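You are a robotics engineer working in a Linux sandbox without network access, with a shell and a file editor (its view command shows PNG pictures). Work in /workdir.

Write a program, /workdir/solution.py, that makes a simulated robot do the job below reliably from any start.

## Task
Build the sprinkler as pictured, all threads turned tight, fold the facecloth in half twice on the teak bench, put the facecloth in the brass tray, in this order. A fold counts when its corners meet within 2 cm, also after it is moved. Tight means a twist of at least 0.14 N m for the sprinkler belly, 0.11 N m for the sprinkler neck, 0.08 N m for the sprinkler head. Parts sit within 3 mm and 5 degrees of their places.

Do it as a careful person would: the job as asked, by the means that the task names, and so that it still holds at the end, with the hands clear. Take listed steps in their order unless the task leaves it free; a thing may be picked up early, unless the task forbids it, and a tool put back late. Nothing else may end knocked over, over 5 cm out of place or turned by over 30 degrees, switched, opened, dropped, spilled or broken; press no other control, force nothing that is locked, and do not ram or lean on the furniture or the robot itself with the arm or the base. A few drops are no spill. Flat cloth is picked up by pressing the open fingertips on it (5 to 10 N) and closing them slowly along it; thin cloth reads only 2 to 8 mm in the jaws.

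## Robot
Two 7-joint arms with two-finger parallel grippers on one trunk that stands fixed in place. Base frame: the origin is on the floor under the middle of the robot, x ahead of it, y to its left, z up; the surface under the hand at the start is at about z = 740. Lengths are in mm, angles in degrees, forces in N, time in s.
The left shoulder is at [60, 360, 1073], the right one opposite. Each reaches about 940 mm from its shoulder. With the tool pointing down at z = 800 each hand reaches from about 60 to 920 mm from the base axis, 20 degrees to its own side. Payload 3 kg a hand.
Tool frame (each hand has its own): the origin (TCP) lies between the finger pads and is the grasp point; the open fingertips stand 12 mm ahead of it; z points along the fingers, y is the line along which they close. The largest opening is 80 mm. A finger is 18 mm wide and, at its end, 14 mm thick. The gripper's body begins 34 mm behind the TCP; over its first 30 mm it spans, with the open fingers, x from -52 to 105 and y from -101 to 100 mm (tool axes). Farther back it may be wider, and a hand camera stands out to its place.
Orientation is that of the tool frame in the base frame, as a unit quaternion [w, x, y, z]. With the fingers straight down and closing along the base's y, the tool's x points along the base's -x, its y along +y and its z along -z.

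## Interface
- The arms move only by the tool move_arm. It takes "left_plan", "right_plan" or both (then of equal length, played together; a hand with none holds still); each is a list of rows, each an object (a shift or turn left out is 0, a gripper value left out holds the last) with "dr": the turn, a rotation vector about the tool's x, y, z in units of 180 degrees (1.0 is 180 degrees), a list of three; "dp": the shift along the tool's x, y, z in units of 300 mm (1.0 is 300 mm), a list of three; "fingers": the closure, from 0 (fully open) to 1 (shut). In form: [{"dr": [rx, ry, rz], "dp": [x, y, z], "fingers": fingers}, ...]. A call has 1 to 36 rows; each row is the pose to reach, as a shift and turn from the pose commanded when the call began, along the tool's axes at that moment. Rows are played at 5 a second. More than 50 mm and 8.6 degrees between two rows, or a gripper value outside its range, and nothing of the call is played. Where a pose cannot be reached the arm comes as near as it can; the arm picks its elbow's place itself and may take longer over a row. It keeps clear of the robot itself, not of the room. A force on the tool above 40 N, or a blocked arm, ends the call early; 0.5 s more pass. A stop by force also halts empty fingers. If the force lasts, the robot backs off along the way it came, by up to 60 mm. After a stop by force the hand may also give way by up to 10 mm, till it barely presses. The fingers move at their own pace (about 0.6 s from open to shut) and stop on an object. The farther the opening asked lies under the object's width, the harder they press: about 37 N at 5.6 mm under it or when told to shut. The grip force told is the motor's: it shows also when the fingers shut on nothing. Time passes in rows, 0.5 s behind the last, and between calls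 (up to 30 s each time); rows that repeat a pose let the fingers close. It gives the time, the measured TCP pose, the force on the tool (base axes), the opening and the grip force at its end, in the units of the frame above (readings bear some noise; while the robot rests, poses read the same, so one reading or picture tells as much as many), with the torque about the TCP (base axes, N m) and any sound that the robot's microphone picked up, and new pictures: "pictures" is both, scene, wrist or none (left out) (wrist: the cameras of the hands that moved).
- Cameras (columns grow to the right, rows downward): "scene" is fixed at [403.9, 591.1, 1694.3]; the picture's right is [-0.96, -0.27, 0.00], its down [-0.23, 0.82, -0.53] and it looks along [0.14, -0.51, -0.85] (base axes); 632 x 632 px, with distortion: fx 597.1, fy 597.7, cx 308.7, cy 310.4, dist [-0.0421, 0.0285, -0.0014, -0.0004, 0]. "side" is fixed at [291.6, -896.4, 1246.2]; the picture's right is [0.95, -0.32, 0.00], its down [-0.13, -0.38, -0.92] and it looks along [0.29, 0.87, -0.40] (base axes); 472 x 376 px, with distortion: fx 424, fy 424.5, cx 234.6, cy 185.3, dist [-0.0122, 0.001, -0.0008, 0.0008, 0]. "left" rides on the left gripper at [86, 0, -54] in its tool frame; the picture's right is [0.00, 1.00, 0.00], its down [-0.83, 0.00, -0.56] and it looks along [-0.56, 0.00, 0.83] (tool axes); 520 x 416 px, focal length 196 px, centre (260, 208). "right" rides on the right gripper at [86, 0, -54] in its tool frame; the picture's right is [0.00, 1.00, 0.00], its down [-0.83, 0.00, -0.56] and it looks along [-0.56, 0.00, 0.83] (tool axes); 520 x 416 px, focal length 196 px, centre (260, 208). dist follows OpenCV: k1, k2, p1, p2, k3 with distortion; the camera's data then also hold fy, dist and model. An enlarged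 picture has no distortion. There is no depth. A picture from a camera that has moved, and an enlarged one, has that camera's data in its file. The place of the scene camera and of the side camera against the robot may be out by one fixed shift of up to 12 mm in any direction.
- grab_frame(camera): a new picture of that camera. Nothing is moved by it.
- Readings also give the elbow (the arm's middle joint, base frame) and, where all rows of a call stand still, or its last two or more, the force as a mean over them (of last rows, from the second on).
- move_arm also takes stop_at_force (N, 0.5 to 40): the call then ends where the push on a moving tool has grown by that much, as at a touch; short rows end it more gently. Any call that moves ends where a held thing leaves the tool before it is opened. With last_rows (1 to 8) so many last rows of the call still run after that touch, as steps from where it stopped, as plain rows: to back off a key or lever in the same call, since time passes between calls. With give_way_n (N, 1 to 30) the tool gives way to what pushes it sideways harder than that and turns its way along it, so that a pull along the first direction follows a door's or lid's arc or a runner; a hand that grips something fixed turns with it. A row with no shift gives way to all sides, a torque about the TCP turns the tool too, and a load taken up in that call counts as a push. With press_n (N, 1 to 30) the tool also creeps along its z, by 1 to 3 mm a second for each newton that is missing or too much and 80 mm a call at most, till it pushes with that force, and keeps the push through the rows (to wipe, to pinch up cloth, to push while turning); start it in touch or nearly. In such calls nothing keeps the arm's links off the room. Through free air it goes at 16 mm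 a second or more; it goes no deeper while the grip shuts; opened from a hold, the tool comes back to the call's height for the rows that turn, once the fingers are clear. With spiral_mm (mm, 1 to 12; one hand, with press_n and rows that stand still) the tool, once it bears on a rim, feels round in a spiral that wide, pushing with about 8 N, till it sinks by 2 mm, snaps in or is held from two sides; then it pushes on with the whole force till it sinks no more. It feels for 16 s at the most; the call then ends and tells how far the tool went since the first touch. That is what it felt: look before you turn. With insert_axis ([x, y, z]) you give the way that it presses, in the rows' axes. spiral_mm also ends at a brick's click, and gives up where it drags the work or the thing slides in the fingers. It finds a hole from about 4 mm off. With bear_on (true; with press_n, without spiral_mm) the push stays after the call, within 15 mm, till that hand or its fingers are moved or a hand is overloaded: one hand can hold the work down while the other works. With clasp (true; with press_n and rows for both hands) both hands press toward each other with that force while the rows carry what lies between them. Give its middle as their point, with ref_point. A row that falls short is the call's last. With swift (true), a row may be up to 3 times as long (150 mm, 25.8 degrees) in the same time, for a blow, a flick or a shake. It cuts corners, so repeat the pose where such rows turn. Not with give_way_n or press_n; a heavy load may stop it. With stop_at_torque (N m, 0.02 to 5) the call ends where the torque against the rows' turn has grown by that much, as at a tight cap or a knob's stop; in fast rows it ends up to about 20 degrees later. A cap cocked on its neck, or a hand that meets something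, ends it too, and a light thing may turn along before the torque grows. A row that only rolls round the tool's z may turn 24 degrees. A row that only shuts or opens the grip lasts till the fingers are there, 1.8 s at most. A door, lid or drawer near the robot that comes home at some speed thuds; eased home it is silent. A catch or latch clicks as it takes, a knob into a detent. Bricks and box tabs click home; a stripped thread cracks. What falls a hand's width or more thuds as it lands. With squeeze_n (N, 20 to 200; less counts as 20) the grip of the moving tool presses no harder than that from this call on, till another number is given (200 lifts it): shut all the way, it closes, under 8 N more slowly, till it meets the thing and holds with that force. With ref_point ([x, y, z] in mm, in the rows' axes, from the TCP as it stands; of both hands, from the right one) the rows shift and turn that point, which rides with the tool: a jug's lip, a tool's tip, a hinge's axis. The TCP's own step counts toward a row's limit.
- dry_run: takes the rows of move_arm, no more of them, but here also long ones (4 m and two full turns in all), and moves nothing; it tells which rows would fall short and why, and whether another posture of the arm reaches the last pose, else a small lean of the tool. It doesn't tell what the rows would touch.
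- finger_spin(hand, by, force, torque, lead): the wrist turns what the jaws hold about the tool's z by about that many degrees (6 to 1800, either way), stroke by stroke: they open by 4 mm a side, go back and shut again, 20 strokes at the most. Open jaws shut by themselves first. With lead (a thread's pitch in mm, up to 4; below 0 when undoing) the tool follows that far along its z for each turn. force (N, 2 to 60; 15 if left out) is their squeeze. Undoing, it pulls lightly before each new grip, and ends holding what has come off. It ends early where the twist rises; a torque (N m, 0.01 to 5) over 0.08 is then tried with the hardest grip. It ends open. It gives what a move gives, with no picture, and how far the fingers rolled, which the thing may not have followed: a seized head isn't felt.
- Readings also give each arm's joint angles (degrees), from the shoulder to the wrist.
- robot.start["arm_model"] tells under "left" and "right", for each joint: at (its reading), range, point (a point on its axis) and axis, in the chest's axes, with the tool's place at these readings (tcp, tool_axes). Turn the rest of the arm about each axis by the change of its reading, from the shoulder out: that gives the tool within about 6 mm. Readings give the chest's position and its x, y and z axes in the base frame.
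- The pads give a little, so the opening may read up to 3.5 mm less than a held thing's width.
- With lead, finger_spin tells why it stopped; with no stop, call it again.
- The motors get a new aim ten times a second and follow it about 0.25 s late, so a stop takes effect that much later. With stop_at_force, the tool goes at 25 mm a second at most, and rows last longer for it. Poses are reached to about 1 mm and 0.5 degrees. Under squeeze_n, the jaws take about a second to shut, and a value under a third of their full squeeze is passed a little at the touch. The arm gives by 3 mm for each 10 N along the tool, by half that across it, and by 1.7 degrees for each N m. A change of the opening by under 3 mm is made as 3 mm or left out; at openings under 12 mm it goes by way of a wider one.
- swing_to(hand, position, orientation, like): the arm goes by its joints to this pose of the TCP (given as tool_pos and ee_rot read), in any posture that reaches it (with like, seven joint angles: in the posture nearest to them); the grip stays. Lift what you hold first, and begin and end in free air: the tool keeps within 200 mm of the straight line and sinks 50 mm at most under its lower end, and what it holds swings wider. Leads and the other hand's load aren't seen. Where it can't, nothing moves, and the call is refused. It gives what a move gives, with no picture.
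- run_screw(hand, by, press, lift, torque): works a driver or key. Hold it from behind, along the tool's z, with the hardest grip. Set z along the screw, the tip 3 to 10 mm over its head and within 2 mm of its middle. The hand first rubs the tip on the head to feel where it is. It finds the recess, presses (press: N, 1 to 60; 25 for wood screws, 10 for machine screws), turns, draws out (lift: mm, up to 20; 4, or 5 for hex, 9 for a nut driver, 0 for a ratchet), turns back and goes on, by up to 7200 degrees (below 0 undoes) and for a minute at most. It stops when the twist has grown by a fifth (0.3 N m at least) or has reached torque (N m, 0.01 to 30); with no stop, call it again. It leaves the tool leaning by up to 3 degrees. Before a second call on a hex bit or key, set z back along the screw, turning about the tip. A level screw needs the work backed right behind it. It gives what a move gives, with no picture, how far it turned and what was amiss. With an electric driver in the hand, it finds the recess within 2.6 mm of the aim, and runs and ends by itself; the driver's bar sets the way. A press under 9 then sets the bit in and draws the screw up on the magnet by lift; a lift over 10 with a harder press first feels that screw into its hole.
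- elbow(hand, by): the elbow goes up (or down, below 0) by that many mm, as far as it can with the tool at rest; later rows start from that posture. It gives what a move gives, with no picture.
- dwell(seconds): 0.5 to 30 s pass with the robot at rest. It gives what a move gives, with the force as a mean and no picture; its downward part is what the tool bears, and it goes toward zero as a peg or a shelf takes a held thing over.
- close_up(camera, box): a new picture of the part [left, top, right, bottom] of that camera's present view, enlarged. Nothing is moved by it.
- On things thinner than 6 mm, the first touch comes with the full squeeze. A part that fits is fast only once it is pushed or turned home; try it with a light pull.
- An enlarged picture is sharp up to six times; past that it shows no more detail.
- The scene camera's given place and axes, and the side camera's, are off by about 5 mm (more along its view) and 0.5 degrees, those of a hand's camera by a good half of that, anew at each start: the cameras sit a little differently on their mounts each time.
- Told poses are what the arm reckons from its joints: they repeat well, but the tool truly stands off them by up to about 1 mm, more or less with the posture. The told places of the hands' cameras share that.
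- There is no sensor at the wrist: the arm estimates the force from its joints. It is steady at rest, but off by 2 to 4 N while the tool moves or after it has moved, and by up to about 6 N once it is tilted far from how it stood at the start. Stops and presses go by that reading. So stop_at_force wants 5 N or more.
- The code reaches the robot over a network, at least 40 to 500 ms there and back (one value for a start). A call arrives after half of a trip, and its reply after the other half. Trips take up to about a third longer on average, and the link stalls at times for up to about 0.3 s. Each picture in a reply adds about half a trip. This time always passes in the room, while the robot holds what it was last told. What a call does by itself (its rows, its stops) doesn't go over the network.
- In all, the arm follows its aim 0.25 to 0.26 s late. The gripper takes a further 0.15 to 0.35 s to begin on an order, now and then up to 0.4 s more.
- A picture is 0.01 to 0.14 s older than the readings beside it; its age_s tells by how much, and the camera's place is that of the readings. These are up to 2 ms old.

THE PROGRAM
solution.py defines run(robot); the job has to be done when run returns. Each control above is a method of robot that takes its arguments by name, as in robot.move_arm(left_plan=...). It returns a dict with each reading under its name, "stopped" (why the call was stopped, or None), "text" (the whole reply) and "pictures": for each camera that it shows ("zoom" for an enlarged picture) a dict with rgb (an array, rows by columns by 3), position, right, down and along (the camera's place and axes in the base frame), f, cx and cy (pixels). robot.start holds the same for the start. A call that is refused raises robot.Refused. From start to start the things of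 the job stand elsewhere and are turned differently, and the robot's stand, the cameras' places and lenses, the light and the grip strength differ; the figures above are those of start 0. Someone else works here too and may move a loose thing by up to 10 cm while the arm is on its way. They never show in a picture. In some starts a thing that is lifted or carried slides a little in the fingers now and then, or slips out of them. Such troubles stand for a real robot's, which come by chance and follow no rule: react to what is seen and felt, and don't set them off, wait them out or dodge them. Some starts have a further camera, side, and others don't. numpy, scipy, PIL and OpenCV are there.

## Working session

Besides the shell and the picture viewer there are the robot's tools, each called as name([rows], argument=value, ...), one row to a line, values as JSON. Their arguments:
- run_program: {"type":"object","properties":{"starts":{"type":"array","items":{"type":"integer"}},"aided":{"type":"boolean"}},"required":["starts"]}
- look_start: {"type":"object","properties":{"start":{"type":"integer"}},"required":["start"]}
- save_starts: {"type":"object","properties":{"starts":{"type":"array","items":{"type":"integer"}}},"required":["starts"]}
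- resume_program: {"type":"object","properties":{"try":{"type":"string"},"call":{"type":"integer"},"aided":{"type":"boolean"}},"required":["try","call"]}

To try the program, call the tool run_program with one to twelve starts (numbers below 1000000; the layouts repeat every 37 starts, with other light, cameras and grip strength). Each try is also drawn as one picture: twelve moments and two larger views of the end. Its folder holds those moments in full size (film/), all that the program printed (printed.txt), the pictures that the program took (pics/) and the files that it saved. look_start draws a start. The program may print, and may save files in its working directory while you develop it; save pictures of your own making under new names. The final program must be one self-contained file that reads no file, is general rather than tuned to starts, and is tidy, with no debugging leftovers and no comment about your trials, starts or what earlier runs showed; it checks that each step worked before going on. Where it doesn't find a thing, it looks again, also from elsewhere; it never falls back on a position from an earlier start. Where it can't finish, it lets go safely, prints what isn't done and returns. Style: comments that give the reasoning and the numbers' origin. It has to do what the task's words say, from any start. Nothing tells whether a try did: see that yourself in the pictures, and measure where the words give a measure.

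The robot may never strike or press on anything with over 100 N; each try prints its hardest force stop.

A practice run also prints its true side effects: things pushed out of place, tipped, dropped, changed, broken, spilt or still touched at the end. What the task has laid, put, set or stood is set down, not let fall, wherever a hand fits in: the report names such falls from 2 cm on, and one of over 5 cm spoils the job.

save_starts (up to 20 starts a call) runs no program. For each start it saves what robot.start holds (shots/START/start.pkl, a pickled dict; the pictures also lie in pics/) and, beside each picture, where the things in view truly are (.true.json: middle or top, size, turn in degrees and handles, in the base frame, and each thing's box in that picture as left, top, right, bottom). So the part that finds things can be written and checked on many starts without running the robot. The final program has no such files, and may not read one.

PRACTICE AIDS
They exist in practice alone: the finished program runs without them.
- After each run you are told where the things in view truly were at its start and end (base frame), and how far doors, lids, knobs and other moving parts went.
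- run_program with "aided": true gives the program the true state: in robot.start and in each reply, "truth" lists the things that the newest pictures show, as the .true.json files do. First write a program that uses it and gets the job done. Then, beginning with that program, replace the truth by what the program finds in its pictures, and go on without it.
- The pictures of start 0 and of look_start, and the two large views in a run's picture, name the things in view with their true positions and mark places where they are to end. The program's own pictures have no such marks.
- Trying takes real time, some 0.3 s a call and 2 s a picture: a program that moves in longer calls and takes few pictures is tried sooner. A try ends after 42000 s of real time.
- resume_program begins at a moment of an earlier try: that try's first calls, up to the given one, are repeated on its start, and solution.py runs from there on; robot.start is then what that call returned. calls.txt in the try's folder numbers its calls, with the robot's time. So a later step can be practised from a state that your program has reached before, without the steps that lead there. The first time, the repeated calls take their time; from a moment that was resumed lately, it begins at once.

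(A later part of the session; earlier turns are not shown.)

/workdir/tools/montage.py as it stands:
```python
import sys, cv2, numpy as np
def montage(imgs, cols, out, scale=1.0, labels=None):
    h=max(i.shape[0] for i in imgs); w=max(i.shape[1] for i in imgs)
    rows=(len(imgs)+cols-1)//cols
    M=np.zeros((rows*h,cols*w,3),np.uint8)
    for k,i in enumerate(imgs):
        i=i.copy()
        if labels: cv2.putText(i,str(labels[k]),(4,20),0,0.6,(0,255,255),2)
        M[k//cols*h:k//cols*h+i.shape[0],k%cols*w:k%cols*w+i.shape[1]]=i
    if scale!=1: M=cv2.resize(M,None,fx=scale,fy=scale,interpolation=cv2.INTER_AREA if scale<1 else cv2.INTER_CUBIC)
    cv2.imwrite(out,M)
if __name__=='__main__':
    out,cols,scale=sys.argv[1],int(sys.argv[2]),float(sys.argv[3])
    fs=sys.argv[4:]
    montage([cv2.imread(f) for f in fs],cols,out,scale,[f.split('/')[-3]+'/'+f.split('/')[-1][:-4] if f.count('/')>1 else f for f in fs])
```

```bash
cd /workdir && cat src/00_head.py src/08_chain.py src/10_arms.py src/20_view.py
```

```text
"""Builds the sprinkler, folds the facecloth twice and lays it in the brass tray.

Lengths are in mm, angles in degrees, forces in N, all in the robot's base frame.
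"""
import copy
import itertools
from collections import namedtuple

import cv2
import numpy as np
from scipy import ndimage, optimize, spatial
from scipy.spatial.transform import Rotation

BENCH = 740.0  # height of the bench top, as the task gives it
UP = np.array([0.0, 0.0, 1.0])


class Mishap(Exception):
    """A step did not turn out as planned; the caller looks again and has another go."""


# ---------------------------------------------------------------- geometry
# A pose is [x, y, z, yaw, pitch, roll]. With all angles 0 the fingers point down, close along
# the base's y, and the hand's camera is on the robot's side. Yaw is the hand's heading; it is
# never wrapped, so that it also tells how far the wrist is wound. A positive pitch leans the
# hand's body toward its heading and raises the camera.
FINGERS_DOWN = np.diag([-1.0, 1.0, -1.0])


def pose_at(point, yaw=0.0, pitch=0.0, roll=0.0):
    return np.array([*point, yaw, pitch, roll], float)


def axes_of(pose):
    """The tool's x, y and z as columns; also for an array of poses."""
    return Rotation.from_euler('ZYX', pose[..., 3:], degrees=True).as_matrix() @ FINGERS_DOWN


def shifted(pose, shift):
    return pose + np.r_[shift, 0.0, 0.0, 0.0]


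def backed(pose, distance):
    """The pose drawn back along its own fingers."""
    return shifted(pose, -distance * axes_of(pose)[:, 2])


def at_height(thing, z):
    """A point or a pose, brought to another height."""
    return np.r_[thing[:2], z, thing[3:]]


def norm(v):
    return np.linalg.norm(v, axis=-1)


def unit(v):
    return v / np.maximum(norm(v), 1e-9)[..., None]


def heading(degrees):
    return np.array([np.cos(np.radians(degrees)), np.sin(np.radians(degrees)), 0.0])


def bearing(v):
    return np.degrees(np.arctan2(v[1], v[0]))


def wrap(degrees):
    return (degrees + 180) % 360 - 180


def steps_through(ways, stride=40.0, turn=8.0):
    """Cuts the legs between waypoints into even steps. Each waypoint has one pose a hand."""
    steps = []
    for a, b in zip(ways, ways[1:]):
        d = np.atleast_2d(b - a)
        count = int(np.ceil(max(norm(d[:, :3]).max() / stride,
                                (norm(d[:, 3:5]) + np.abs(d[:, 5])).max() / turn, 1)))
        steps += [a + (b - a) * k / count for k in range(1, count + 1)]
    return np.array(steps)


# ---------------------------------------------------------------- the arms' joints and links
# Balls that fill the links, measured from pictures: the joint that they count from (0 is the
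# shoulder's), two (joint's axis, distance) steps from it, and the radius. The forearm bows out
# to one side of the wrist.
LINK_BALLS = [
    (2, (2, 50), (3, 0), 62), (3, (3, 55), (4, 0), 58), (3, (3, -55), (4, 0), 58),  # elbow
    (4, (4, 310), (5, 0), 60), (4, (4, 230), (5, 0), 60), (4, (4, 160), (5, -50), 50),  # forearm
    (4, (4, 85), (5, -85), 42), (4, (4, 0), (5, -82), 54), (4, (4, 0), (5, -30), 54),
    (4, (4, 0), (5, 8), 52), (6, (6, 140), (5, 0), 52), (6, (6, 90), (5, 0), 50),  # wrist
    (6, (6, 35), (5, 0), 52)]


class Chain:
    """One arm's kinematics, from the model that the robot tells. Angles are in degrees."""

    def __init__(self, start, hand):
        model = start['arm_model'][hand]
        chest, turn = np.array(start['chest position']), np.array(start['chest axes'])
        self.mirror = 1 if hand == 'left' else -1  # the right arm is the left one's mirror image
        self.told = np.array(model['at'], float)
        self.low, self.high = np.array(model['range'], float).T
        self.points = chest + np.array([*model['point'], model['tcp']]) @ turn
        self.axes = unit(np.array(model['axis']) @ turn)
        self.tool = (np.array(model['tool_axes']) @ turn).T

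    def forward(self, joints):
        """A point on each joint's axis and, last, the TCP; the joints' axes; the tool's axes."""
        turns = Rotation.from_rotvec(self.axes * (joints - self.told)[:, None], degrees=True).as_matrix()
        points, axes, turn = self.points.copy(), self.axes.copy(), np.eye(3)
        for k in range(7):
            axes[k] = turn @ self.axes[k]
            turn = turn @ turns[k]
            points[k + 1] = points[k] + turn @ (self.points[k + 1] - self.points[k])
        return points, axes, turn @ self.tool

    def track(self, joints, poses):
        """The joints at each of these near poses, or None if one is out of reach.

        The robot, too, turns its joints as little as it can, which sets where the elbow goes.
        """
        postures = []
        low, high = np.minimum(self.low + 3, joints - 1), np.maximum(self.high - 3, joints + 1)
        for pose, wanted in zip(poses, axes_of(poses)):
            for _ in range(6):
                points, axes, tool = self.forward(joints)
                miss = np.r_[(pose[:3] - points[7]) / 300, np.cross(tool.T, wanted.T).sum(0) / 2]
                if norm(miss) < 0.005:
                    break
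                slopes = np.c_[np.cross(axes, points[7] - points[:7]) / 300, axes]
                step = slopes @ np.linalg.solve(slopes.T @ slopes + 1e-4 * np.eye(6), miss)
                joints = joints + np.degrees(step)
            if norm(miss) > 0.005 or (joints < low).any() or (joints > high).any():
                return None
            postures.append(joints)
        return postures

    def balls(self, joints):
        """The links as balls: their centres and radii."""
        points, axes, _ = self.forward(joints)
        centres = [points[joint] + self.mirror * (axes[first] * far + axes[second] * aside)
                   for joint, (first, far), (second, aside), _ in LINK_BALLS]
        return np.array(centres), np.array([ball[3] for ball in LINK_BALLS])


# ---------------------------------------------------------------- the arms
HANDS = ('left', 'right')
WIDE_OPEN = 80.0
GIVE = 0.3  # mm that the arm gives along the tool for each newton, as the task gives it


def closure(opening):
    return float(np.clip(1 - opening / WIDE_OPEN, 0, 1))


class Arms:
    """Moves the hands by poses in the base frame and keeps the newest readings."""

    def __init__(self, robot):
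        self.robot = robot
        self.reply = robot.start
        self.yaw_near = dict.fromkeys(HANDS, 0.0)
        self.chain = {hand: Chain(robot.start, hand) for hand in HANDS}

    def pose(self, hand):
        w, x, y, z = self.reply[hand + '_ee_rot']
        turn = Rotation.from_quat([x, y, z, w]) * Rotation.from_matrix(FINGERS_DOWN)
        yaw, pitch, roll = turn.as_euler('ZYX', degrees=True)
        yaw = self.yaw_near[hand] + wrap(yaw - self.yaw_near[hand])
        return pose_at(self.reply[hand + '_tool_pos'], yaw, pitch, roll)

    def joints(self, hand):
        return np.array(self.reply[hand + '_joint angles'], float)

    def width(self, hand):
        return self.reply[hand + '_grip_width']

    def push(self, hand):
        """How hard the tool presses along its fingers."""
        return -axes_of(self.pose(hand))[:, 2] @ self.reply[hand + '_contact_force']

    def rows(self, hand, poses, opening=None):
        """Poses as rows of move_arm, which count from the present pose along the tool's axes."""
        now = self.pose(hand)
        axes = axes_of(now)
        shifts = (poses[:, :3] - now[:3]) @ axes / 300
        turns = Rotation.from_matrix(axes.T @ axes_of(poses)).as_rotvec() / np.pi
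        for before, turn in zip(turns, turns[1:]):
            if norm(turn - before) > 1:  # past half a turn a rotation vector flips over
                turn -= 2 * unit(turn)
        grip = {} if opening is None else {'fingers': closure(opening)}
        return [{'dp': p.tolist(), 'dr': r.tolist(), **grip} for p, r in zip(shifts, turns)]

    def play(self, plans, **options):
        """One call of move_arm. Returns whether it ran to its end."""
        self.reply = self.robot.move_arm(**{hand + '_plan': rows for hand, rows in plans.items()},
                                         **options)
        return not self.reply['stopped']

    def glide(self, ways, opening=None, stride=40.0, turn=8.0, **options):
        """Takes one hand or both through their waypoints. Returns whether they got there."""
        hands = list(ways)
        points = np.array([[self.pose(hand), *ways[hand]] for hand in hands]).swapaxes(0, 1)
        steps = steps_through(points, stride, turn)
        for first in range(0, len(steps), 36):
            part = steps[first:first + 36]
            plans = {hand: self.rows(hand, part[:, k], opening) for k, hand in enumerate(hands)}
            self.yaw_near.update({hand: part[len(part) // 2, k, 3] for k, hand in enumerate(hands)})
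            if not self.play(plans, **options):
                return False
            # A row out of reach ends the call without a stop being told.
            miss = np.array([self.pose(hand) for hand in hands]) - part[-1]
            if norm(miss[:, :3]).max() > 12 or np.abs(miss[:, 4]).max() > 4:
                return False
        return True

    def move_all(self, ways, **options):
        if not self.glide(ways, **options):
            raise Mishap(self.reply['stopped'] or 'a pose was out of reach')

    def move(self, hand, *ways, **options):
        self.move_all({hand: ways}, **options)

    def settle(self, hand, pose):
        """Moves, then makes up for what the arm fell short by."""
        self.move(hand, pose)
        if norm((self.pose(hand) - pose)[:3]) > 0.3:
            self.move(hand, pose)

    def feel(self, hand, *ways, stride=5.0):
        """Moves slowly and stops at a touch. Returns whether something was touched."""
        # The force reads up to 4 N off in motion, so 6 N is the lightest sure touch.
        return not self.glide({hand: ways}, stride=stride, stop_at_force=6)

    def grip(self, hands, opening, **options):
        self.play({hand: [{'fingers': closure(opening)}] * 3 for hand in hands}, **options)

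    def advance(self, hand, distance):
        """Shifts the tool along its fingers, or back for a distance below 0."""
        count = int(abs(distance) // 30) + 1
        return self.play({hand: [{'dp': [0, 0, distance * k / count / 300]}
                                 for k in range(1, count + 1)]})

    def roll(self, hand, angle, pace=22.0, **options):
        """Turns a hand that points down about its fingers; above 0 is clockwise from above."""
        count = int(np.ceil(abs(angle) / pace))
        self.yaw_near[hand] = self.pose(hand)[3] - angle / 2
        return self.play({hand: [{'dr': [0, 0, angle * k / count / 180]}
                                 for k in range(1, count + 1)]}, **options)

    def ease(self, hand):
        """Takes back the push that a pressing call leaves on."""
        self.advance(hand, -GIVE * max(self.push(hand) - 1, 0))

    def raise_elbow(self, hand):
        """Move by move the elbow drifts to one side; this brings it back over the arm."""
        points = self.chain[hand].forward(self.joints(hand))[0]
        if abs((points[3] - points[0]) @ unit(np.cross(points[4] - points[0], UP))) > 60:
            self.reply = self.robot.elbow(hand=hand, by=100)

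    def unwind(self, hand):
        """Takes the posture that the arm had at the start; the hand stays where it is."""
        self.raise_elbow(hand)
        self.reply = self.robot.swing_to(
            hand=hand, position=self.reply[hand + '_tool_pos'],
            orientation=self.reply[hand + '_ee_rot'], like=self.chain[hand].told.tolist())

    def reaches(self, hand, *ways):
        """Whether the arm could follow these waypoints from its present posture."""
        steps = steps_through([self.pose(hand), *ways], stride=400, turn=45)
        reply = self.robot.dry_run(**{hand + '_plan': self.rows(hand, steps[:36])})
        return 'short' not in reply['text']


# ---------------------------------------------------------------- pictures
# The hands' cameras as the task gives them: place and axes in the tool frame, size and lens.
CAMERA_PLACE = np.array([86.0, 0.0, -54.0])
CAMERA_AXES = np.array([[0, 1, 0], [-0.8267, 0, -0.5626], [-0.5626, 0, 0.8267]]).T
CAMERA_SIZE = np.array([520.0, 416.0])
CAMERA_F = 196.0


def hand_blocks(opening):
    """The hand as boxes in the tool frame, each by its lowest and its highest corner.

    Finger tips and body are the task's figures; the rest was measured from pictures.
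    """
    blocks = [((-33, -101, -100), (33, 101, -34)),  # body
              ((-52, -45, -100), (98, 45, -45)), ((0, -45, -100), (105, 45, -57)),  # the camera
              ((-86, -24, -158), (0, 24, -105))]  # the handle on the wrist
    for side in (-1, 1):
        for wide, thick, back, front in ((9, 14, -12, 12), (11, 27, -34, -10)):
            y = sorted((side * opening / 2, side * (opening / 2 + thick)))
            blocks.append(((-wide, y[0], back), (wide, y[1], front)))
    return np.array(blocks, float)


def sample(image, pixels):
    """The image at fractional pixels, given in an array of any shape."""
    flat = pixels.reshape(-1, 2).astype(np.float32)
    rows = -(-len(flat) // 4096)  # cv2.remap takes no side over 32767
    grid = np.resize(flat, (rows, min(len(flat), 4096), 2))
    values = cv2.remap(image, grid, None, cv2.INTER_LINEAR, borderMode=cv2.BORDER_REPLICATE)
    depth = image.shape[2:]
    return values.reshape(-1, *depth)[:len(flat)].reshape(pixels.shape[:-1] + depth)


class View:
    """A picture of a hand's camera with its geometry. Pixel centres lie on whole numbers."""

    def __init__(self, picture, mount, opening):
        self.rgb = picture['rgb']
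        self.told_place = np.array(picture['position'], float)
        self.told_axes = np.array([picture['right'], picture['down'], picture['along']], float).T
        self.f = picture['f']
        self.centre = np.array([picture['cx'], picture['cy']]) - 0.5
        self.remount(mount)
        smooth = cv2.GaussianBlur(self.rgb.astype(np.float32), (0, 0), 0.9)
        # Brightness counts less than hue for edges: polished metal is full of highlights.
        self.lab = cv2.cvtColor(smooth / 255, cv2.COLOR_RGB2Lab) * np.float32([0.7, 1, 1])
        # Ratios of the channels do not change with the light's strength; 8 tames dark grain.
        red, green, blue = np.log(smooth + 8).transpose(2, 0, 1)
        self.hue = np.dstack([red - green, blue - green])
        self.light = green
        self.free = self.past_the_hand(opening)

    def past_the_hand(self, opening):
        """1 where the picture shows the room and 0 where the hand's own fingers or body are."""
        free = np.ones(self.rgb.shape[:2], np.uint8)
        blocks = hand_blocks(opening) + np.array([-2.5, 2.5])[:, None]
        for block in np.delete(blocks, [1, 2, 3], axis=0):
            local = (np.array(list(itertools.product(*block.T))) - CAMERA_PLACE) @ CAMERA_AXES
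            pixels = self.centre + self.f * local[:, :2] / np.maximum(local[:, 2:], 5.0)
            cv2.fillConvexPoly(free, cv2.convexHull(pixels.astype(np.int32)), 0)
        free[[0, -1]] = free[:, [0, -1]] = 0
        return free

    def remount(self, mount):
        """Corrects the told pose by a shift (mm) and a turn (radians) in the camera's axes."""
        self.place = self.told_place + self.told_axes @ mount[:3]
        self.axes = self.told_axes @ Rotation.from_rotvec(mount[3:]).as_matrix()

    def project(self, points):
        local = (points - self.place) @ self.axes
        return self.centre + self.f * local[..., :2] / np.maximum(local[..., 2:], 1.0)

    def rays(self, pixels):
        flat = (pixels - self.centre) / self.f
        return unit(flat @ self.axes[:, :2].T + self.axes[:, 2])

    def on_level(self, pixels, z):
        rays = self.rays(pixels)
        return self.place + rays * (z - self.place[2]) / np.minimum(rays[..., 2:], -1e-3)

    def shows(self, pixels):
        return sample(self.free, pixels) > 0

    def scale(self, point):
        """Pixels to the mm at that point."""
        return self.f / ((point - self.place) @ self.axes[:, 2])


class Eyes:
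    """Takes pictures with the hands' cameras."""

    def __init__(self, arms):
        self.arms = arms
        self.mount = {hand: np.zeros(6) for hand in HANDS}

    def whole(self, hand):
        picture = self.arms.robot.grab_frame(camera=hand)['pictures'][hand]
        return View(picture, self.mount[hand], self.arms.width(hand))

    def closer(self, hand, points, tiles=1):
        """An enlarged picture that holds these points, put together from tiles by tiles."""
        pose = self.arms.pose(hand)
        local = ((points - pose[:3]) @ axes_of(pose) - CAMERA_PLACE) @ CAMERA_AXES
        pixels = CAMERA_SIZE / 2 + CAMERA_F * local[:, :2] / np.maximum(local[:, 2:], 1.0)
        # Past six times a picture shows no more. Sizes of 10 by 8 keep the tiles on whole pixels.
        share = np.clip((np.ptp(pixels, axis=0) / CAMERA_SIZE).max(), 1 / 6, 1)
        tile = np.array([10, 8]) * min(np.ceil(share * 52 / tiles), 52 // tiles)
        corner = (pixels.min(0) + pixels.max(0) - tile * tiles) / 2
        corner = np.clip(corner, 0, CAMERA_SIZE - tile * tiles).round()
        pictures = [[self.arms.robot.close_up(
            camera=hand, box=[*map(float, corner + tile * (i, j)), *map(float, corner + tile * (i + 1, j + 1))]
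        )['pictures']['zoom'] for i in range(tiles)] for j in range(tiles)]
        rgb = np.vstack([np.hstack([picture['rgb'] for picture in row]) for row in pictures])
        return View({**pictures[0][0], 'rgb': rgb}, self.mount[hand], self.arms.width(hand))
```

```bash
cd /workdir && cat src/40_bench.py src/50_room.py; cat tools/m.py tools/env.py
```

```text
# ---------------------------------------------------------------- the bench and what stands on it
# Hues as log(red / green) and log(blue / green). The teak's own is measured in each picture,
# and the others count from it, which takes out the colour of the light.
TEAK_HUE = np.array([0.29, -0.44])
BOARD_HUE = np.array([-0.40, 0.45])
PAPER_HUE = np.array([-0.26, 0.35])
BOARD_TOP, TRAY_FLOOR, TRAY_RIM = BENCH + 10, BENCH + 4, BENCH + 18
BOARD_SIZE, TRAY_SIZE = (300, 220), (280, 210)
BENCH_LENGTH = 1295.0
LEAFLET_WIDTH = 420.0
LEAFLET_SECTION = np.array([(0, 0), (134, 265), (193, 0)], float)  # depth and height of the easel


def likeness(hue, wanted, spread=0.11):
    return np.exp(-0.5 * (norm(hue - wanted) / spread) ** 2)


def commonest(hues, guess):
    """The peak of these hues that lies nearest to a guess."""
    for reach in (0.2, 0.12, 0.08):
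        near = hues[norm(hues - guess) < reach]
        guess = np.median(near, axis=0) if len(near) > 50 else guess
    return guess


def tint(view):
    """The picture's hues, counted from the teak's."""
    return view.hue - commonest(view.hue[::4, ::4].reshape(-1, 2), TEAK_HUE)


class Oblong:
    """A level rectangle."""

    def __init__(self, centre, yaw, size):
        self.centre, self.yaw, self.half = np.array(centre, float), yaw, np.array(size) / 2
        self.axes = np.array([heading(yaw), heading(yaw + 90)])

    def local(self, points):
        return (points - self.centre) @ self.axes.T

    def outside(self, points):
        """How far points lie outside, seen from above; below 0 they are inside."""
        return (np.abs(self.local(points)) - self.half).max(-1)

    def corners(self, margin=0.0):
        signs = np.array([(-1, -1), (1, -1), (1, 1), (-1, 1)])
        return self.centre + signs * (self.half + margin) @ self.axes

    def rim(self, z):
        corners = self.corners()
        points = np.linspace(corners, np.roll(corners, 1, axis=0), 50).reshape(-1, 3)
        return points * [1, 1, 0] + z * UP


class Chart:
    """A level grid; rows run along x and columns along y."""

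    def __init__(self, low, high, step):
        self.step = step
        self.x, self.y = (np.arange(low[k], high[k], step) for k in (0, 1))

    def points(self, z):
        return np.stack(np.broadcast_arrays(self.x[:, None], self.y, z), -1)

    def draw(self, views, measure, z):
        """A measure of the pictures, as the mean over those that show each cell; else 0."""
        total, count = 0.0, 0.0
        for view in views:
            pixels = view.project(self.points(z))
            shown = view.shows(pixels)
            total = total + shown * sample(np.float32(measure(view)), pixels)
            count = count + shown
        return np.float32(total / np.maximum(count, 1))

    def find_oblong(self, views, measure, size, z, yaws):
        """Where the measure is high inside such a rectangle and low round it; and how clearly."""
        drawn = self.draw(views, measure, z)
        reach = self.step * int(np.hypot(*size) / 2 / self.step + 8)
        around = Chart([-reach] * 2, [reach + 1] * 2, self.step).points(0.0)
        best = (None, -1.0)
        for yaw in yaws:
            outside = Oblong((0, 0, 0), yaw, size).outside(around)
            kernel = np.float32(-outside * np.exp(-0.5 * (outside / 6) ** 2))
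            score = cv2.filter2D(drawn, -1, kernel / np.abs(kernel).sum(),
                                 borderType=cv2.BORDER_CONSTANT)
            i, j = np.unravel_index(score.argmax(), score.shape)
            if score[i, j] > best[1]:
                best = (Oblong((self.x[i], self.y[j], z), yaw, size), score[i, j])
        return best


def find_outline(name, views, measure, size, z, beyond=150.0, least=0.3):
    """Finds a rectangular thing anywhere before the robot: first roughly, then to 1.5 mm."""
    rough, _ = Chart((beyond, -500), (1000, 700), 5.0).find_oblong(
        views, measure, size, z, np.arange(-36, 37, 3))
    reach = max(size) / 2 + 70
    fine, clear = Chart(rough.centre - reach, rough.centre + reach, 1.5).find_oblong(
        views, measure, size, z, rough.yaw + np.arange(-3, 3.1, 0.75))
    if clear < least:
        raise Mishap(f'the {name} was not seen')
    return fine


def teak_measure(view):
    return likeness(tint(view), 0)


def find_tray(views):
    def measure(view):
        # The brass shows yellow or, where it mirrors a lamp, white; but never bluish and dim.
        hue = tint(view)
        return 1 - 2 * np.maximum(likeness(hue, 0), likeness(hue, BOARD_HUE))
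    return find_outline('tray', views, measure, TRAY_SIZE, TRAY_RIM - 4)


class Layout:
    """Where the bench ends, and where the board, the tray and the leaflet are."""

    def __init__(self, views):
        def showing(hue):
            return lambda view: likeness(tint(view), hue) - teak_measure(view)

        self.board = find_outline('board', views, showing(BOARD_HUE),
                                  np.array(BOARD_SIZE) - 6, BOARD_TOP)  # less its bare edge
        self.board.half += 3
        self.tray = find_tray(views)
        # The leaflet leans back, so only the strip along its foot lies where the chart puts it.
        self.leaflet = find_outline('leaflet', views, showing(PAPER_HUE), (30, LEAFLET_WIDTH),
                                    BENCH + 5, beyond=self.board.centre[0] + 160, least=0.15)
        # The bench stands square to the robot, with a wall at its left end.
        chart = Chart((150, self.board.centre[1] - 400), (800, self.board.centre[1] + 700), 2.0)
        teak = chart.draw(views, lambda view: 2 * teak_measure(view) - 1, BENCH)
        rise = ndimage.gaussian_filter1d(teak.mean(1), 2, order=1)
        self.front = chart.x[(rise * (chart.x < self.board.centre[0] - 120)).argmax()]
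        fall = ndimage.gaussian_filter1d(teak[chart.x > self.front].mean(0), 3, order=1)
        self.wall = chart.y[(fall * (chart.y > self.board.centre[1] + 200)).argmin()]

    def floor(self, points):
        """The height of the surface under these points."""
        return np.select([self.tray.outside(points) < 0, self.board.outside(points) < 0],
                         [TRAY_RIM, BOARD_TOP], BENCH)

    def solids(self):
        """Points along the edges of the board and the tray, and all over the leaflet."""
        depth, height = np.vstack([np.linspace(a, b, 16) for a, b in
                                   zip(LEAFLET_SECTION, LEAFLET_SECTION[1:])]).T[..., None]
        front = at_height(self.leaflet.centre, BENCH) - self.leaflet.half[0] * self.leaflet.axes[0]
        section = front + depth * self.leaflet.axes[0] + height * UP
        along = np.linspace(-1, 1, 24)[:, None, None] * (LEAFLET_WIDTH / 2 + 8) * self.leaflet.axes[1]
        return np.vstack([self.board.rim(BOARD_TOP), self.tray.rim(TRAY_RIM),
                          (section + along).reshape(-1, 3)])


# ---------------------------------------------------------------- keeping clear
SHOULDER = {'left': np.array([60.0, 360.0, 1073.0]), 'right': np.array([60.0, -360.0, 1073.0])}
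WRIST_BACK = 207.0  # from the TCP to the wrist's joint, by the arm's model
WOUND_UP, UNWOUND = 95.0, -150.0  # yaws, counted from the arm's heading, short of joint 7's ends


def arm_heading(hand, point):
    return bearing(point[:3] - SHOULDER[hand])


def in_reach(hand, pose):
    """A quick rule, drawn from dry runs, for the poses that an arm takes without changing posture."""
    wrist = backed(pose, WRIST_BACK)[:3]
    return (290 < norm(wrist - SHOULDER[hand]) < 725
            and UNWOUND - 8 < pose[3] - arm_heading(hand, wrist) < WOUND_UP + 8)


def block_gap(pose, opening, points):
    """The least distance from the hand to these points."""
    blocks = hand_blocks(opening)
    local = ((points - pose[:3]) @ axes_of(pose))[:, None]
    local = local[norm(local[:, 0] - [0, 0, -50]) < 165]
    return norm(np.maximum(np.maximum(blocks[:, 0] - local, local - blocks[:, 1]), 0)).min(initial=40)


def block_corners(pose, opening):
    blocks = hand_blocks(opening)
    corners = blocks[:, list(itertools.product((0, 1), repeat=3)), [0, 1, 2]].reshape(-1, 3)
    return pose[:3] + corners @ axes_of(pose).T


Stance = namedtuple('Stance', 'hand pose joints')
Route = namedtuple('Route', 'ways end')


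def stance(arms, hand):
    return Stance(hand, arms.pose(hand), arms.joints(hand))


class Room:
    """The things on the bench, for the hands and the arms to keep clear of."""

    def __init__(self, layout, chains):
        self.layout, self.chains = layout, chains
        self.solids = layout.solids()
        self.parts = {}  # by name; the foot stands for all that is built on it

    def others(self, name):
        return [part for key, part in self.parts.items() if key != name]

    def obstacles(self, but=None):
        return np.vstack([self.solids] + [part.surface() for part in self.others(but)])

    def ball_gap(self, centres, radii, points):
        """The least distance from these balls to the points, the wall and the ground."""
        gaps = [spatial.distance.cdist(centres, points).min(1), self.layout.wall - centres[:, 1],
                centres[:, 2] - self.layout.floor(centres)]
        return (np.min(gaps, axis=0) - radii).min()

    def gap(self, pose, opening, points, load=None):
        """The hand's least distance to the points and the wall; below 0 if it is too low."""
        corners = block_corners(pose, opening)
        if (corners[:, 2] < self.layout.floor(corners) + 1).any():
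            return -1.0
        gaps = [block_gap(pose, opening, points), self.layout.wall - 10 - corners[:, 1].max()]
        if load:
            gaps.append(self.ball_gap(load.centre[None], load.shape.reach, points))
        return min(gaps)

    def lets_in(self, hand, pose, opening, points, margin):
        """Whether the hand can come to this pose both from above and along its fingers."""
        way = [pose, *(backed(pose, d) for d in (20, 45, 70)),
               *(shifted(start, UP * d) for start in (pose, backed(pose, 60)) for d in (30, 70, 120))]
        return all(in_reach(hand, stage) for stage in way[:4]) and all(
            self.gap(stage, opening, points) >= margin for stage in way)

    def trace(self, start, ways, points):
        """The stance after these waypoints, if the joints get there and the links stay clear."""
        chain = self.chains[start.hand]
        postures = chain.track(start.joints, steps_through([start.pose, *ways], turn=12))
        # An arm that is nearer than 15 mm to something already may at least move away.
        margin = min(15, self.ball_gap(*chain.balls(start.joints), points) - 3)
        if postures and all(self.ball_gap(*chain.balls(q), points) > margin for q in postures[::-1]):
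            return Stance(start.hand, ways[-1], postures[-1])
        return None

    def route(self, start, goal, opening, load=None):
        """The lowest way up, across and down to a pose that is clear, or None."""
        points = self.obstacles(load and load.shape.name)

        def crossings():
            for z in start.pose[2] + np.arange(0, 330, 30):
                first, last = at_height(start.pose, z), at_height(goal, max(z, goal[2]))
                upright = [np.r_[pose[:4], 0, 0] for pose in (first, last)]
                for ways in ([first, last], [first, *upright, last]):
                    if all(self.gap(pose, opening, points, load and load.carried(start.pose, pose)) > 18
                           for pose in steps_through(ways, stride=25, turn=12)):
                        yield ways

        for ways in itertools.islice(crossings(), 5):
            end = self.trace(start, [*ways, goal], points)
            if end:
                return Route(ways, end)
        return None


def straighten(arms, room, hand):
    """Move by move the shoulder's joints wind up against each other; this undoes it in time."""
    if np.abs(arms.joints(hand)[[0, 2]]).max() > 50:
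        # Here the upper arm stands upright, so those joints turn back without moving the hand.
        travel(arms, room, hand, pose_at(SHOULDER[hand] + [530, 0, 20]))
        arms.unwind(hand)
        log('  unwound', arms.joints(hand), arms.pose(hand))


LOOSE_TOP = BOARD_TOP + NECK.height + 30  # under this the TCP may meet a thing that was moved


def travel(arms, room, hand, goal, opening=None, load=None):
    """Takes the hand up, across and down to a pose."""
    route = room.route(stance(arms, hand), goal, max(arms.width(hand), opening or 0), load)
    if not route:
        raise Mishap('there was no clear way')
    first, *ways = route.ways
    if first[2] > arms.pose(hand)[2] + 1:
        arms.move(hand, first)
    arms.move(hand, *ways, at_height(goal, np.clip(LOOSE_TOP, goal[2], ways[-1][2])), opening=opening)
    if arms.pose(hand)[2] > goal[2] + 2 and arms.feel(hand, goal):
        raise Mishap('something was in the way')
import sys,glob,cv2,numpy as np,os
# m.py cols width  run:idx[,idx..][@l,t,r,b] ...   idx counts hand pictures (left/right/zoom) of that run; -> v/a.png
cols,w=int(sys.argv[1]),int(sys.argv[2]); ims=[]
for a in sys.argv[3:]:
    run,rest=a.split(':'); box=None
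    if '@' in rest: rest,b=rest.split('@'); box=list(map(int,b.split(',')))
    fs=sorted([f for f in glob.glob(f'/workdir/runs/{run}/pics/*.png') if not os.path.basename(f).startswith('000_') and 'scene' not in f and 'side' not in f],key=lambda f:int(os.path.basename(f).split('_')[0]))
    idx=[]
    for t in rest.split(','): idx+=list(range(int(t.split('~')[0]),int(t.split('~')[1])+1)) if '~' in t else [int(t)]
    for i in idx:
        h=int(w*0.72); c=np.zeros((h,w,3),np.uint8)
        if i<len(fs):
            im=cv2.imread(fs[i]); im=im[box[1]:box[3],box[0]:box[2]] if box else im[:375] if 'zoom' not in fs[i] else im
            s=min(w/im.shape[1],h/im.shape[0]); r=cv2.resize(im,None,fx=s,fy=s,interpolation=cv2.INTER_AREA if s<1 else cv2.INTER_CUBIC)[:h,:w]; c[:r.shape[0],:r.shape[1]]=r
            cv2.putText(c,f'{run[4:]} {i} '+os.path.basename(fs[i])[4:-4],(3,12),0,0.42,(0,255,255),1)
        ims.append(c)
while len(ims)%cols: ims.append(ims[0]*0)
cv2.imwrite('/workdir/v/a.png',np.vstack([np.hstack(ims[i:i+cols]) for i in range(0,len(ims),cols)]))
import glob
for _f in sorted(glob.glob('/workdir/src/*.py')): exec(compile(open(_f).read(),_f,'exec'))
import pickle, json, sys, time
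sys.path.insert(0,'/workdir/tools')
from montage import montage
SH={s.name:s for s in (FOOT,BELLY,THIMBLE,NECK,COLLAR,HEAD)}
def shots(run,mount=None):
    out=[]
    for rec in pickle.load(open(f'/workdir/runs/{run}/shots.pkl','rb')):
        tag,p,png,T=rec[:4]
        p=dict(p,rgb=cv2.imdecode(png,1)); out.append((tag,p,T,rec[4] if len(rec)>4 else 80))
    return out
def filepic(n):
    p=json.load(open(n+'.json')); p['rgb']=cv2.imread(n+'.png')[:,:,::-1].copy(); return p
def overlay(view,parts,S=1,crop=None,col=(255,0,255)):
    im=cv2.resize(view.rgb[:,:,::-1],None,fx=S,fy=S,interpolation=cv2.INTER_CUBIC)
    fr=cv2.resize(view.free,None,fx=S,fy=S,interpolation=cv2.INTER_NEAREST); im[fr==0]=im[fr==0]*0.6+np.array([80,0,0])
    for p in parts:
        for q in (view.project(p.edges(view.place)[0])+0.5)*S-0.5:
            if np.abs(q).max()<1e4: cv2.circle(im,tuple((q*4).round().astype(int).tolist()),4 if S>1 else 2,col,-1,cv2.LINE_AA,2)
    if crop:
        c=((view.project(parts[0].centre)+0.5)*S); r=parts[0].shape.reach*1.25*view.scale(parts[0].centre)*S
        M=np.array([[1,0,r-c[0]],[0,1,r-c[1]]])*crop/(2*r); im=cv2.warpAffine(im,M,(crop,crop),flags=cv2.INTER_AREA)
    return im
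import os
exec(open('/workdir/dev.py').read().split("def log(")[0])
def log(*a): print(*map(fmt,a))
class _S: truth={}
SPY=_S()
def pics(run):
    d=glob.glob(f'/workdir/runs/{run}*')[0] if not run.startswith('/') else run; out={}
    fs=sorted([f for f in glob.glob(d+'/pics/*.png') if not os.path.basename(f).startswith('000_')],key=lambda f:int(os.path.basename(f).split('_')[0]))
    for f,(n,p,T,w) in zip(fs,pickle.load(open(d+'/shots.pkl','rb'))): out[n]=(dict(p,rgb=cv2.imread(f)[:,:,::-1].copy()),T,w)
    return out
def mosaic(P,ns,m):
    ps=[P[n][0] for n in ns]; rgb=np.vstack([np.hstack([ps[0]['rgb'],ps[1]['rgb']]),np.hstack([ps[2]['rgb'],ps[3]['rgb']])])
    return View({**ps[0],'rgb':rgb},m,80)
def mount_of(run):
    import re
    l=[x for x in open(glob.glob(f'/workdir/runs/{run}*')[0]+'/log.txt') if 'mount' in x][-1]
    a,b=re.findall(r'\[([^\]]*)\]',l)[:2]; f=lambda s:[float(x) if x not in('-','') else 0 for x in s.split(' ')]
    return np.r_[f(a),np.radians(f(b))]

def survey_views(run,k=0):
    P=pics(run); N=list(P); m=mount_of(run); i=[j for j,n in enumerate(N) if P[n][0]['f']<200][k]
    SPY.truth=P[N[i+12]][1]
    return [View(P[N[i]][0],m,80)]+[mosaic(P,N[i+1+4*j:i+5+4*j],m) for j in range(3)]
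```

```bash
cd /workdir && ls runs | tail -8; ls runs/027_start28 runs/027_start28/pics | head -80; cat runs/027_start28/log.txt | cut -c1-220
```

```text
026_start23
026_start35
026_start4
026_start8
026_start9
027_start10
027_start28
027_start5
runs/027_start28:
calls.txt
film
film.png
log.txt
moves.pkl
pics
printed.txt
shots.pkl
solution.py

runs/027_start28/pics:
000_left.json
000_left.png
000_right.json
000_right.png
000_scene.json
000_scene.png
000_side.json
000_side.png
001_scene.json
001_scene.png
005_right.json
005_right.png
019_left.json
019_left.png
023_left.json
023_left.png
027_left.json
027_left.png
031_left.json
031_left.png
035_left.json
035_left.png
039_left.json
039_left.png
041_left.json
041_left.png
049_scene.json
049_scene.png
050_left.json
050_left.png
051_right.json
051_right.png
054_scene.json
054_scene.png
055_left.json
055_left.png
056_right.json
056_right.png
059_scene.json
059_scene.png
060_left.json
060_left.png
061_right.json
061_right.png
065_scene.json
065_scene.png
069_right.json
069_right.png
078_scene.json
078_scene.png
079_right.json
079_right.png
081_scene.json
081_scene.png
082_right.json
082_right.png
087_right.json
087_right.png
095_scene.json
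095_scene.png
096_right.json
096_right.png
103_right.json
103_right.png
   0 #1 start [[642 -361 770] [731 -375 743] [721 -416 749] [546 -491 748]] open 0.26 top 802
  23 #9 pinched 757.1 [720.1 -388.8 755.6 -41.8 -0.04 -0.11] 4.8 [-2.8 -1.7 7.2]
  33 #11   gaps look [160 40] [537 40] [-5 28 49 108 53 29 -99] [4 -2 -9 83 -0 99 54]
  36 #14 hang -60 [[26 63 -251] [-2 2 -14] [-58 61 -364] [37 -47 -483]]
  42 #17 hang -15 [[28 63 -250] [-3 1 -14] [-54 64 -364] [32 -49 -484]]
  47 #20 hang 30 [[24 66 -251] [-5 1 -14] [-56 65 -365] [34 -49 -485]]
  52 #23 hang 75 [[25 67 -250] [-5 1 -14] [-55 66 -365] [32 -48 -485]]
  57 #26 hang 120 [[27 65 -250] [-7 0 -15] [-52 69 -366] [30 -51 -486]]
  66 #29 turned -36 [[649 -377 1079] [582 -406 1315] [592 -322 963] [574 -468 844]] open 0.15 top 1326
  68 #31   gaps before [102 40] [537 40] [-1 60 62 89 72 21 -133] [2 -2 -7 82 -0 100 31]
  74 #34 left w 2.9
  74 #34   gaps grasp [181 40] [537 40] [18 68 54 67 64 21 -122] [2 -2 -7 82 -0 100 31]
  74 #34 A [464 -227.1 740] B [794.8 -347.5 740] yR -569
  85 #37 stretched [[805 -374 788] [800 -352 1045] [450 -222 1071] [446 -205 793]] open 0.12 top 1071
  85 #37   gaps stretched [389 40] [295 40] [46 31 13 76 -7 73 39] [-1 36 3 67 -2 76 -158]
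  91 #40   gaps far [184 40] [193 40] [50 59 18 66 0 43 38] [-12 41 1 92 -1 47 -171]
  91 #41 tail [[815 -348 743] [748 -492 834] [399 -361 860] [448 -193 743]] open 0.72 top 860
  91 #43 tail rel [-26.7 -26.6 19.2 -6.4]
  97 #44   gaps down [98 20] [110 40] [49 50 8 89 -9 40 40] [-2 57 3 76 -3 47 -158]
  97 #45 placed [[815 -347 743] [796 -357 749] [442 -208 778] [450 -190 743]] open 0.46 top 778
 103 #50 fold1 [[815 -346 743] [809 -349 765] [460 -186 763] [450 -190 743]] open 0.46 top 765
 103 #50 ERR1 [8 -7.2 -4.6 4.9]
 129 #58 pinched 759.2 [777.4 -391.3 758.9 66.7 0.03 0.16] 8.2 [-3.3 -0.5 6.9]
 134 #60 mid [[669 -355 879] [651 -285 908] [466 -196 766] [457 -191 743]] open 0.29 top 915
 140 #63 placed [[514 -252 802] [473 -208 794] [459 -194 759] [453 -196 743]] open 0.23 top 802
 148 #68 fold2 [[444 -249 775] [439 -180 743] [459 -191 754] [453 -197 743]] open 0.25 top 793
 148 #68 ERR2 [[12.2 51.4] [-19.6 -10.1] [3.2 -7.9] [0 0]] 76.2
 159 #73 pinched 765.4 [445.3 -257 768.8 66.7 -0.32 0.07] 10.4 [1 -2.2 7.9]
 164 #75 lifted [[537 -287 1007] [522 -231 957] [546 -234 967] [499 -258 949]] open 0.09 top 1011
 176 #78   gaps tray [223 40] [105 40] [28 -26 -4 141 -2 65 25] [28 30 3 127 -3 24 -43]
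 182 #82 tray [[513 -67 785] [506 -7 747] [536 -19 752] [530 -60 747]] open 0.23 top 793
 182 #82 ERR3 [[-96 13.2] [-117.3 69.7] [-85.3 65.3] [-81.2 24.1]] 71.4
```

View /workdir/start0/pics/000_scene.png

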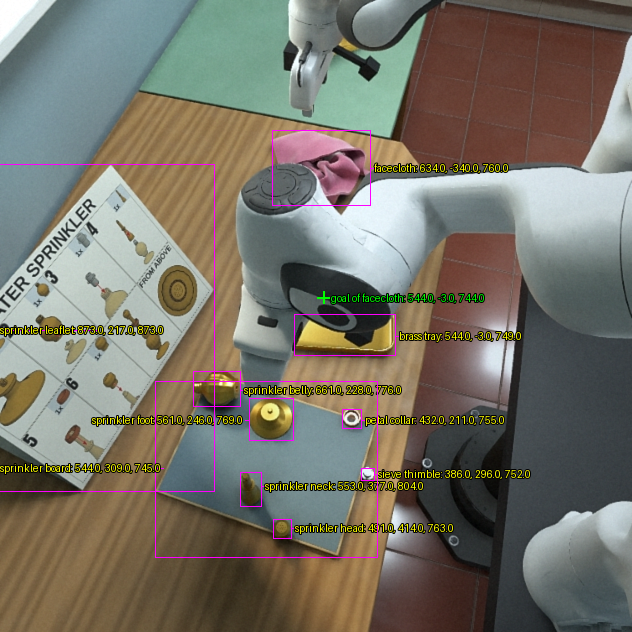

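```bash
cd /workdir && python3 tools/m.py 4 400 027_start28:0~19 && python3 - <<'E'
import cv2,glob,numpy as np
ims=[]
for r in ('28','5','10'):
    fs=sorted(glob.glob(f'/workdir/runs/027_start{r}/pics/*_scene.png'))[2:]
    row=[cv2.resize(cv2.imread(f)[60:330,130:440],None,fx=0.75,fy=0.75,interpolation=cv2.INTER_AREA) for f in fs][:7]
    while len(row)<7: row.append(row[0]*0)
    ims.append(np.hstack(row))
cv2.imwrite('/workdir/v/b.png',np.vstack(ims))
E
```

```text
(no output)
```

View /workdir/v/a.png

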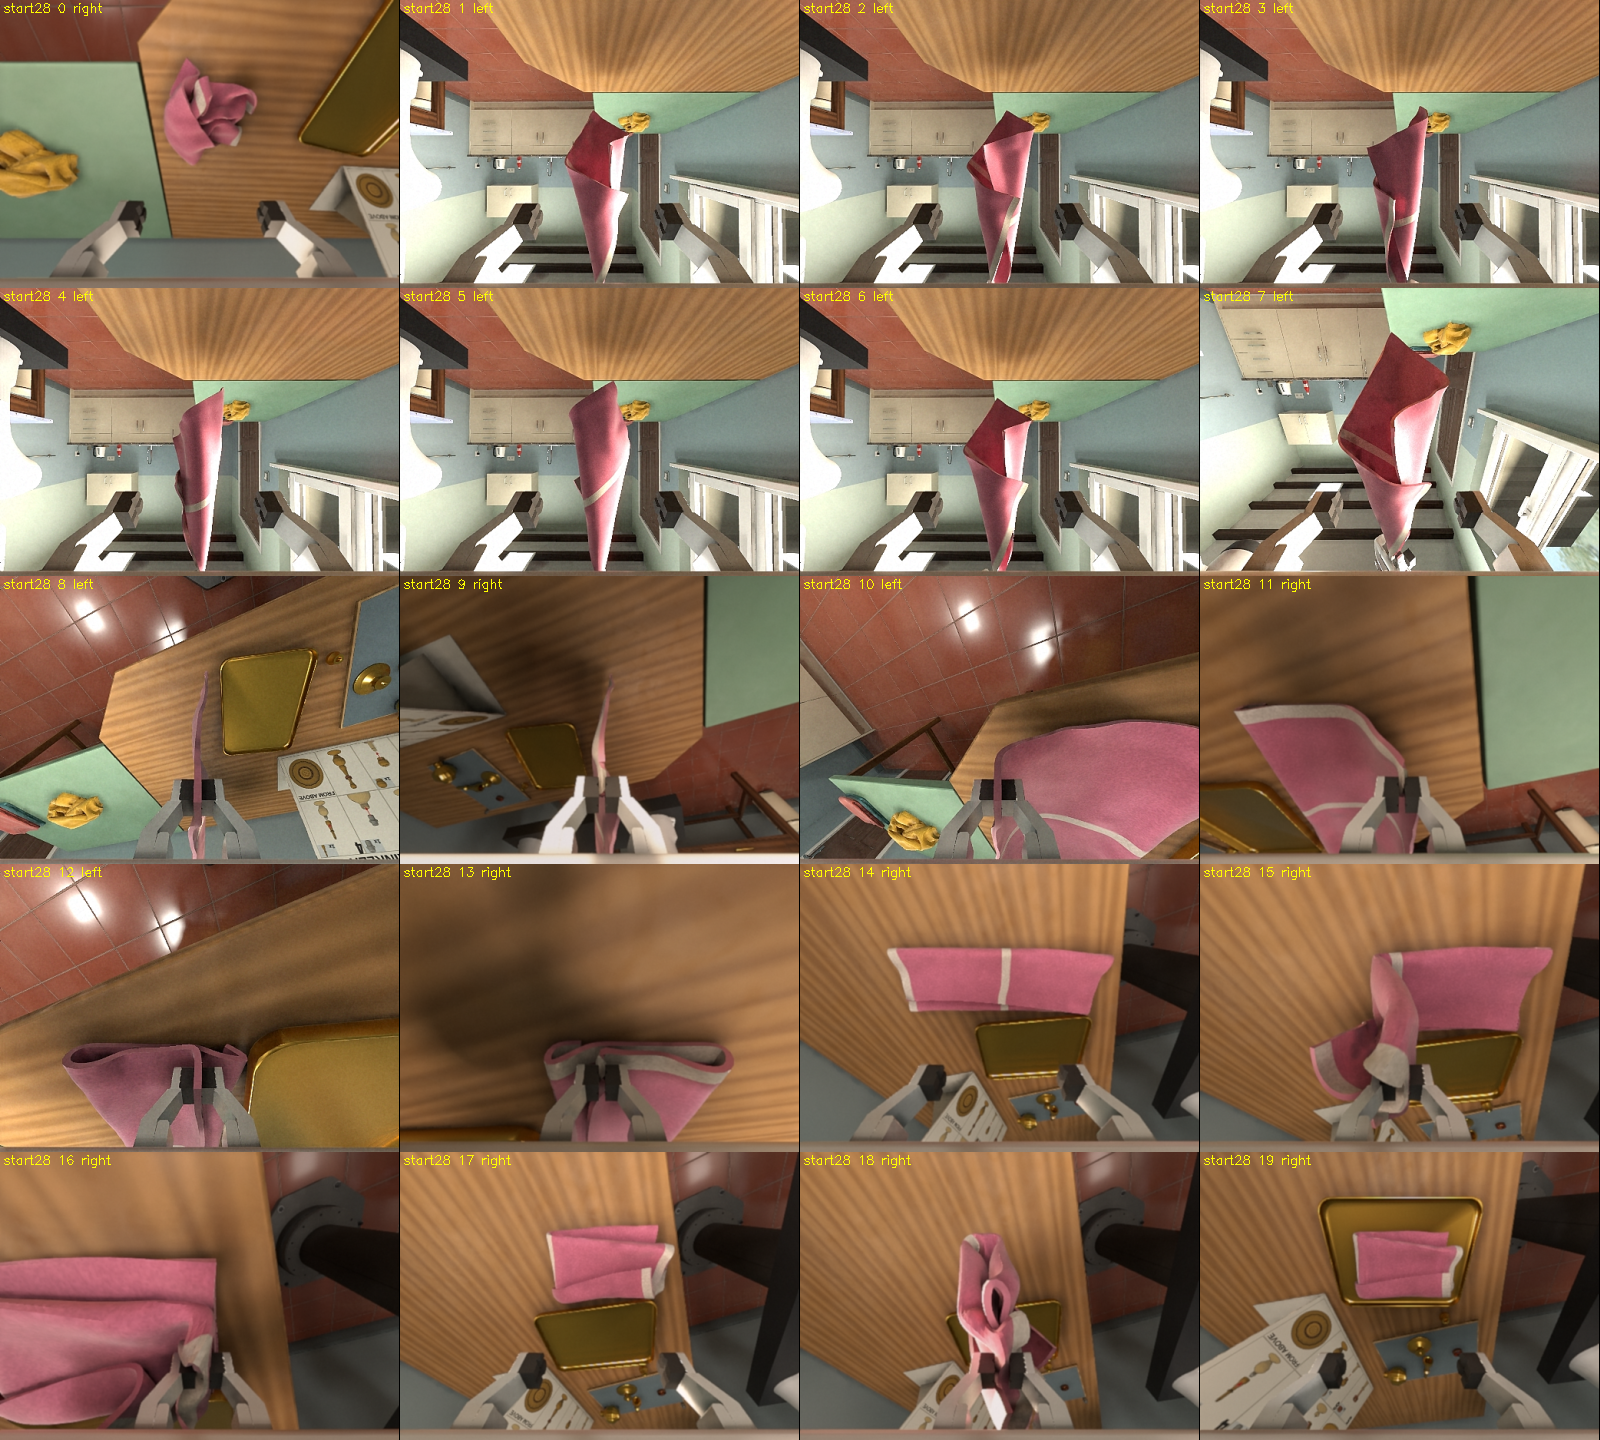

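```bash
cd /workdir && python3 tools/m.py 4 400 027_start10:0,1,3,5,6,7,8,9 027_start5:0,6,8,9 && head -16 runs/027_start10/log.txt | cut -c1-200; head -16 runs/027_start5/log.txt | cut -c1-200
```

```text
   0 #1 start [[595 -261 769] [679 -233 743] [692 -277 746] [563 -405 745]] open 0.27 top 795
  20 #9 pinched 759.5 [674.4 -250.3 756.5 -14.9 0.18 -0.37] 3.7 [-1.4 -0.8 7.5]
  30 #11   gaps look [158 40] [520 40] [27 4 13 128 82 39 -115] [-0 -21 0 103 0 98 60]
  33 #14 hang -60 [[-56 -68 -237] [0 2 -15] [-30 72 -365] [16 -44 -482]]
  38 #17 hang -15 [[-66 -66 -234] [-0 1 -14] [-30 72 -365] [14 -47 -481]]
  43 #20 hang 30 [[-21 -50 -258] [-0 1 -14] [-24 62 -367] [27 -51 -482]]
  48 #23 hang 75 [[-3 -51 -260] [-2 0 -15] [-17 72 -367] [20 -41 -484]]
  53 #26 hang 120 [[1 -50 -259] [-3 1 -15] [-12 75 -367] [15 -40 -483]]
  61 #29 turned -9 [[475 -406 1069] [483 -358 1316] [488 -281 964] [492 -402 847]] open 0.13 top 1329
  63 #31   gaps before [107 40] [520 40] [28 25 18 113 116 49 -146] [8 -20 -6 102 -2 98 11]
  70 #34 left w 3.3
  70 #34   gaps grasp [189 40] [520 40] [36 38 19 95 117 40 -145] [8 -20 -6 102 -2 98 11]
  70 #34 A [364 -185.1 740] B [694.8 -305.5 740] yR -519
  79 #37 stretched [[506 -243 908] [698 -306 1045] [351 -180 1069] [305 -161 890]] open 0.2 top 1069
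  79 #37   gaps stretched [389 40] [204 40] [81 15 -23 102 6 65 36] [17 16 -14 99 4 65 -158]
  85 #40   gaps far [185 40] [195 40] [76 43 -9 93 35 33 24] [6 26 -15 119 11 36 -176]
   0 #1 start [[558 -281 775] [651 -269 743] [641 -330 765] [481 -411 747]] open 0.3 top 800
  19 #9 pinched 756.6 [642.1 -283.7 755.1 -32.4 0.01 -0.36] 5 [-1 -1.1 8.3]
  29 #11   gaps look [231 40] [505 40] [44 -7 -5 141 83 40 -118] [1 -28 4 109 3 99 64]
  32 #14 hang -60 [[-20 66 -249] [-0 1 -14] [-9 -75 -367] [13 21 -483]]
  36 #17 hang -15 [[-9 65 -249] [-1 1 -14] [8 -77 -369] [12 22 -484]]
  41 #20 hang 30 [[-10 63 -248] [-4 1 -14] [14 -77 -370] [8 17 -484]]
  45 #23 hang 75 [[-6 62 -248] [-2 0 -13] [13 -76 -370] [8 18 -484]]
  50 #26 hang 120 [[-8 61 -250] [-2 1 -15] [7 -76 -372] [7 17 -486]]
  54 #29 turned 174 [[450 -374 1081] [436 -311 1316] [445 -239 958] [425 -331 845]] open 0.14 top 1326
  56 #31   gaps before [201 40] [493 40] [45 16 -2 126 121 57 -148] [51 -33 -28 107 -15 103 -150]
  62 #34 left w 2.8
  62 #34   gaps grasp [194 40] [493 40] [51 28 -0 110 127 51 -147] [51 -33 -28 107 -15 103 -150]
  62 #34 A [314 -101.8 740] B [644.8 -222.2 740] yR -469
  68 #37 stretched [[647 -247 798] [646 -225 1046] [301 -102 1089] [284 -88 813]] open 0.15 top 1089
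  68 #37   gaps stretched [388 40] [253 40] [71 -3 -9 123 -0 60 42] [52 12 -41 108 9 63 -153]
  73 #40   gaps far [184 40] [193 40] [70 29 2 117 33 21 22] [38 24 -37 130 26 34 -178]
```

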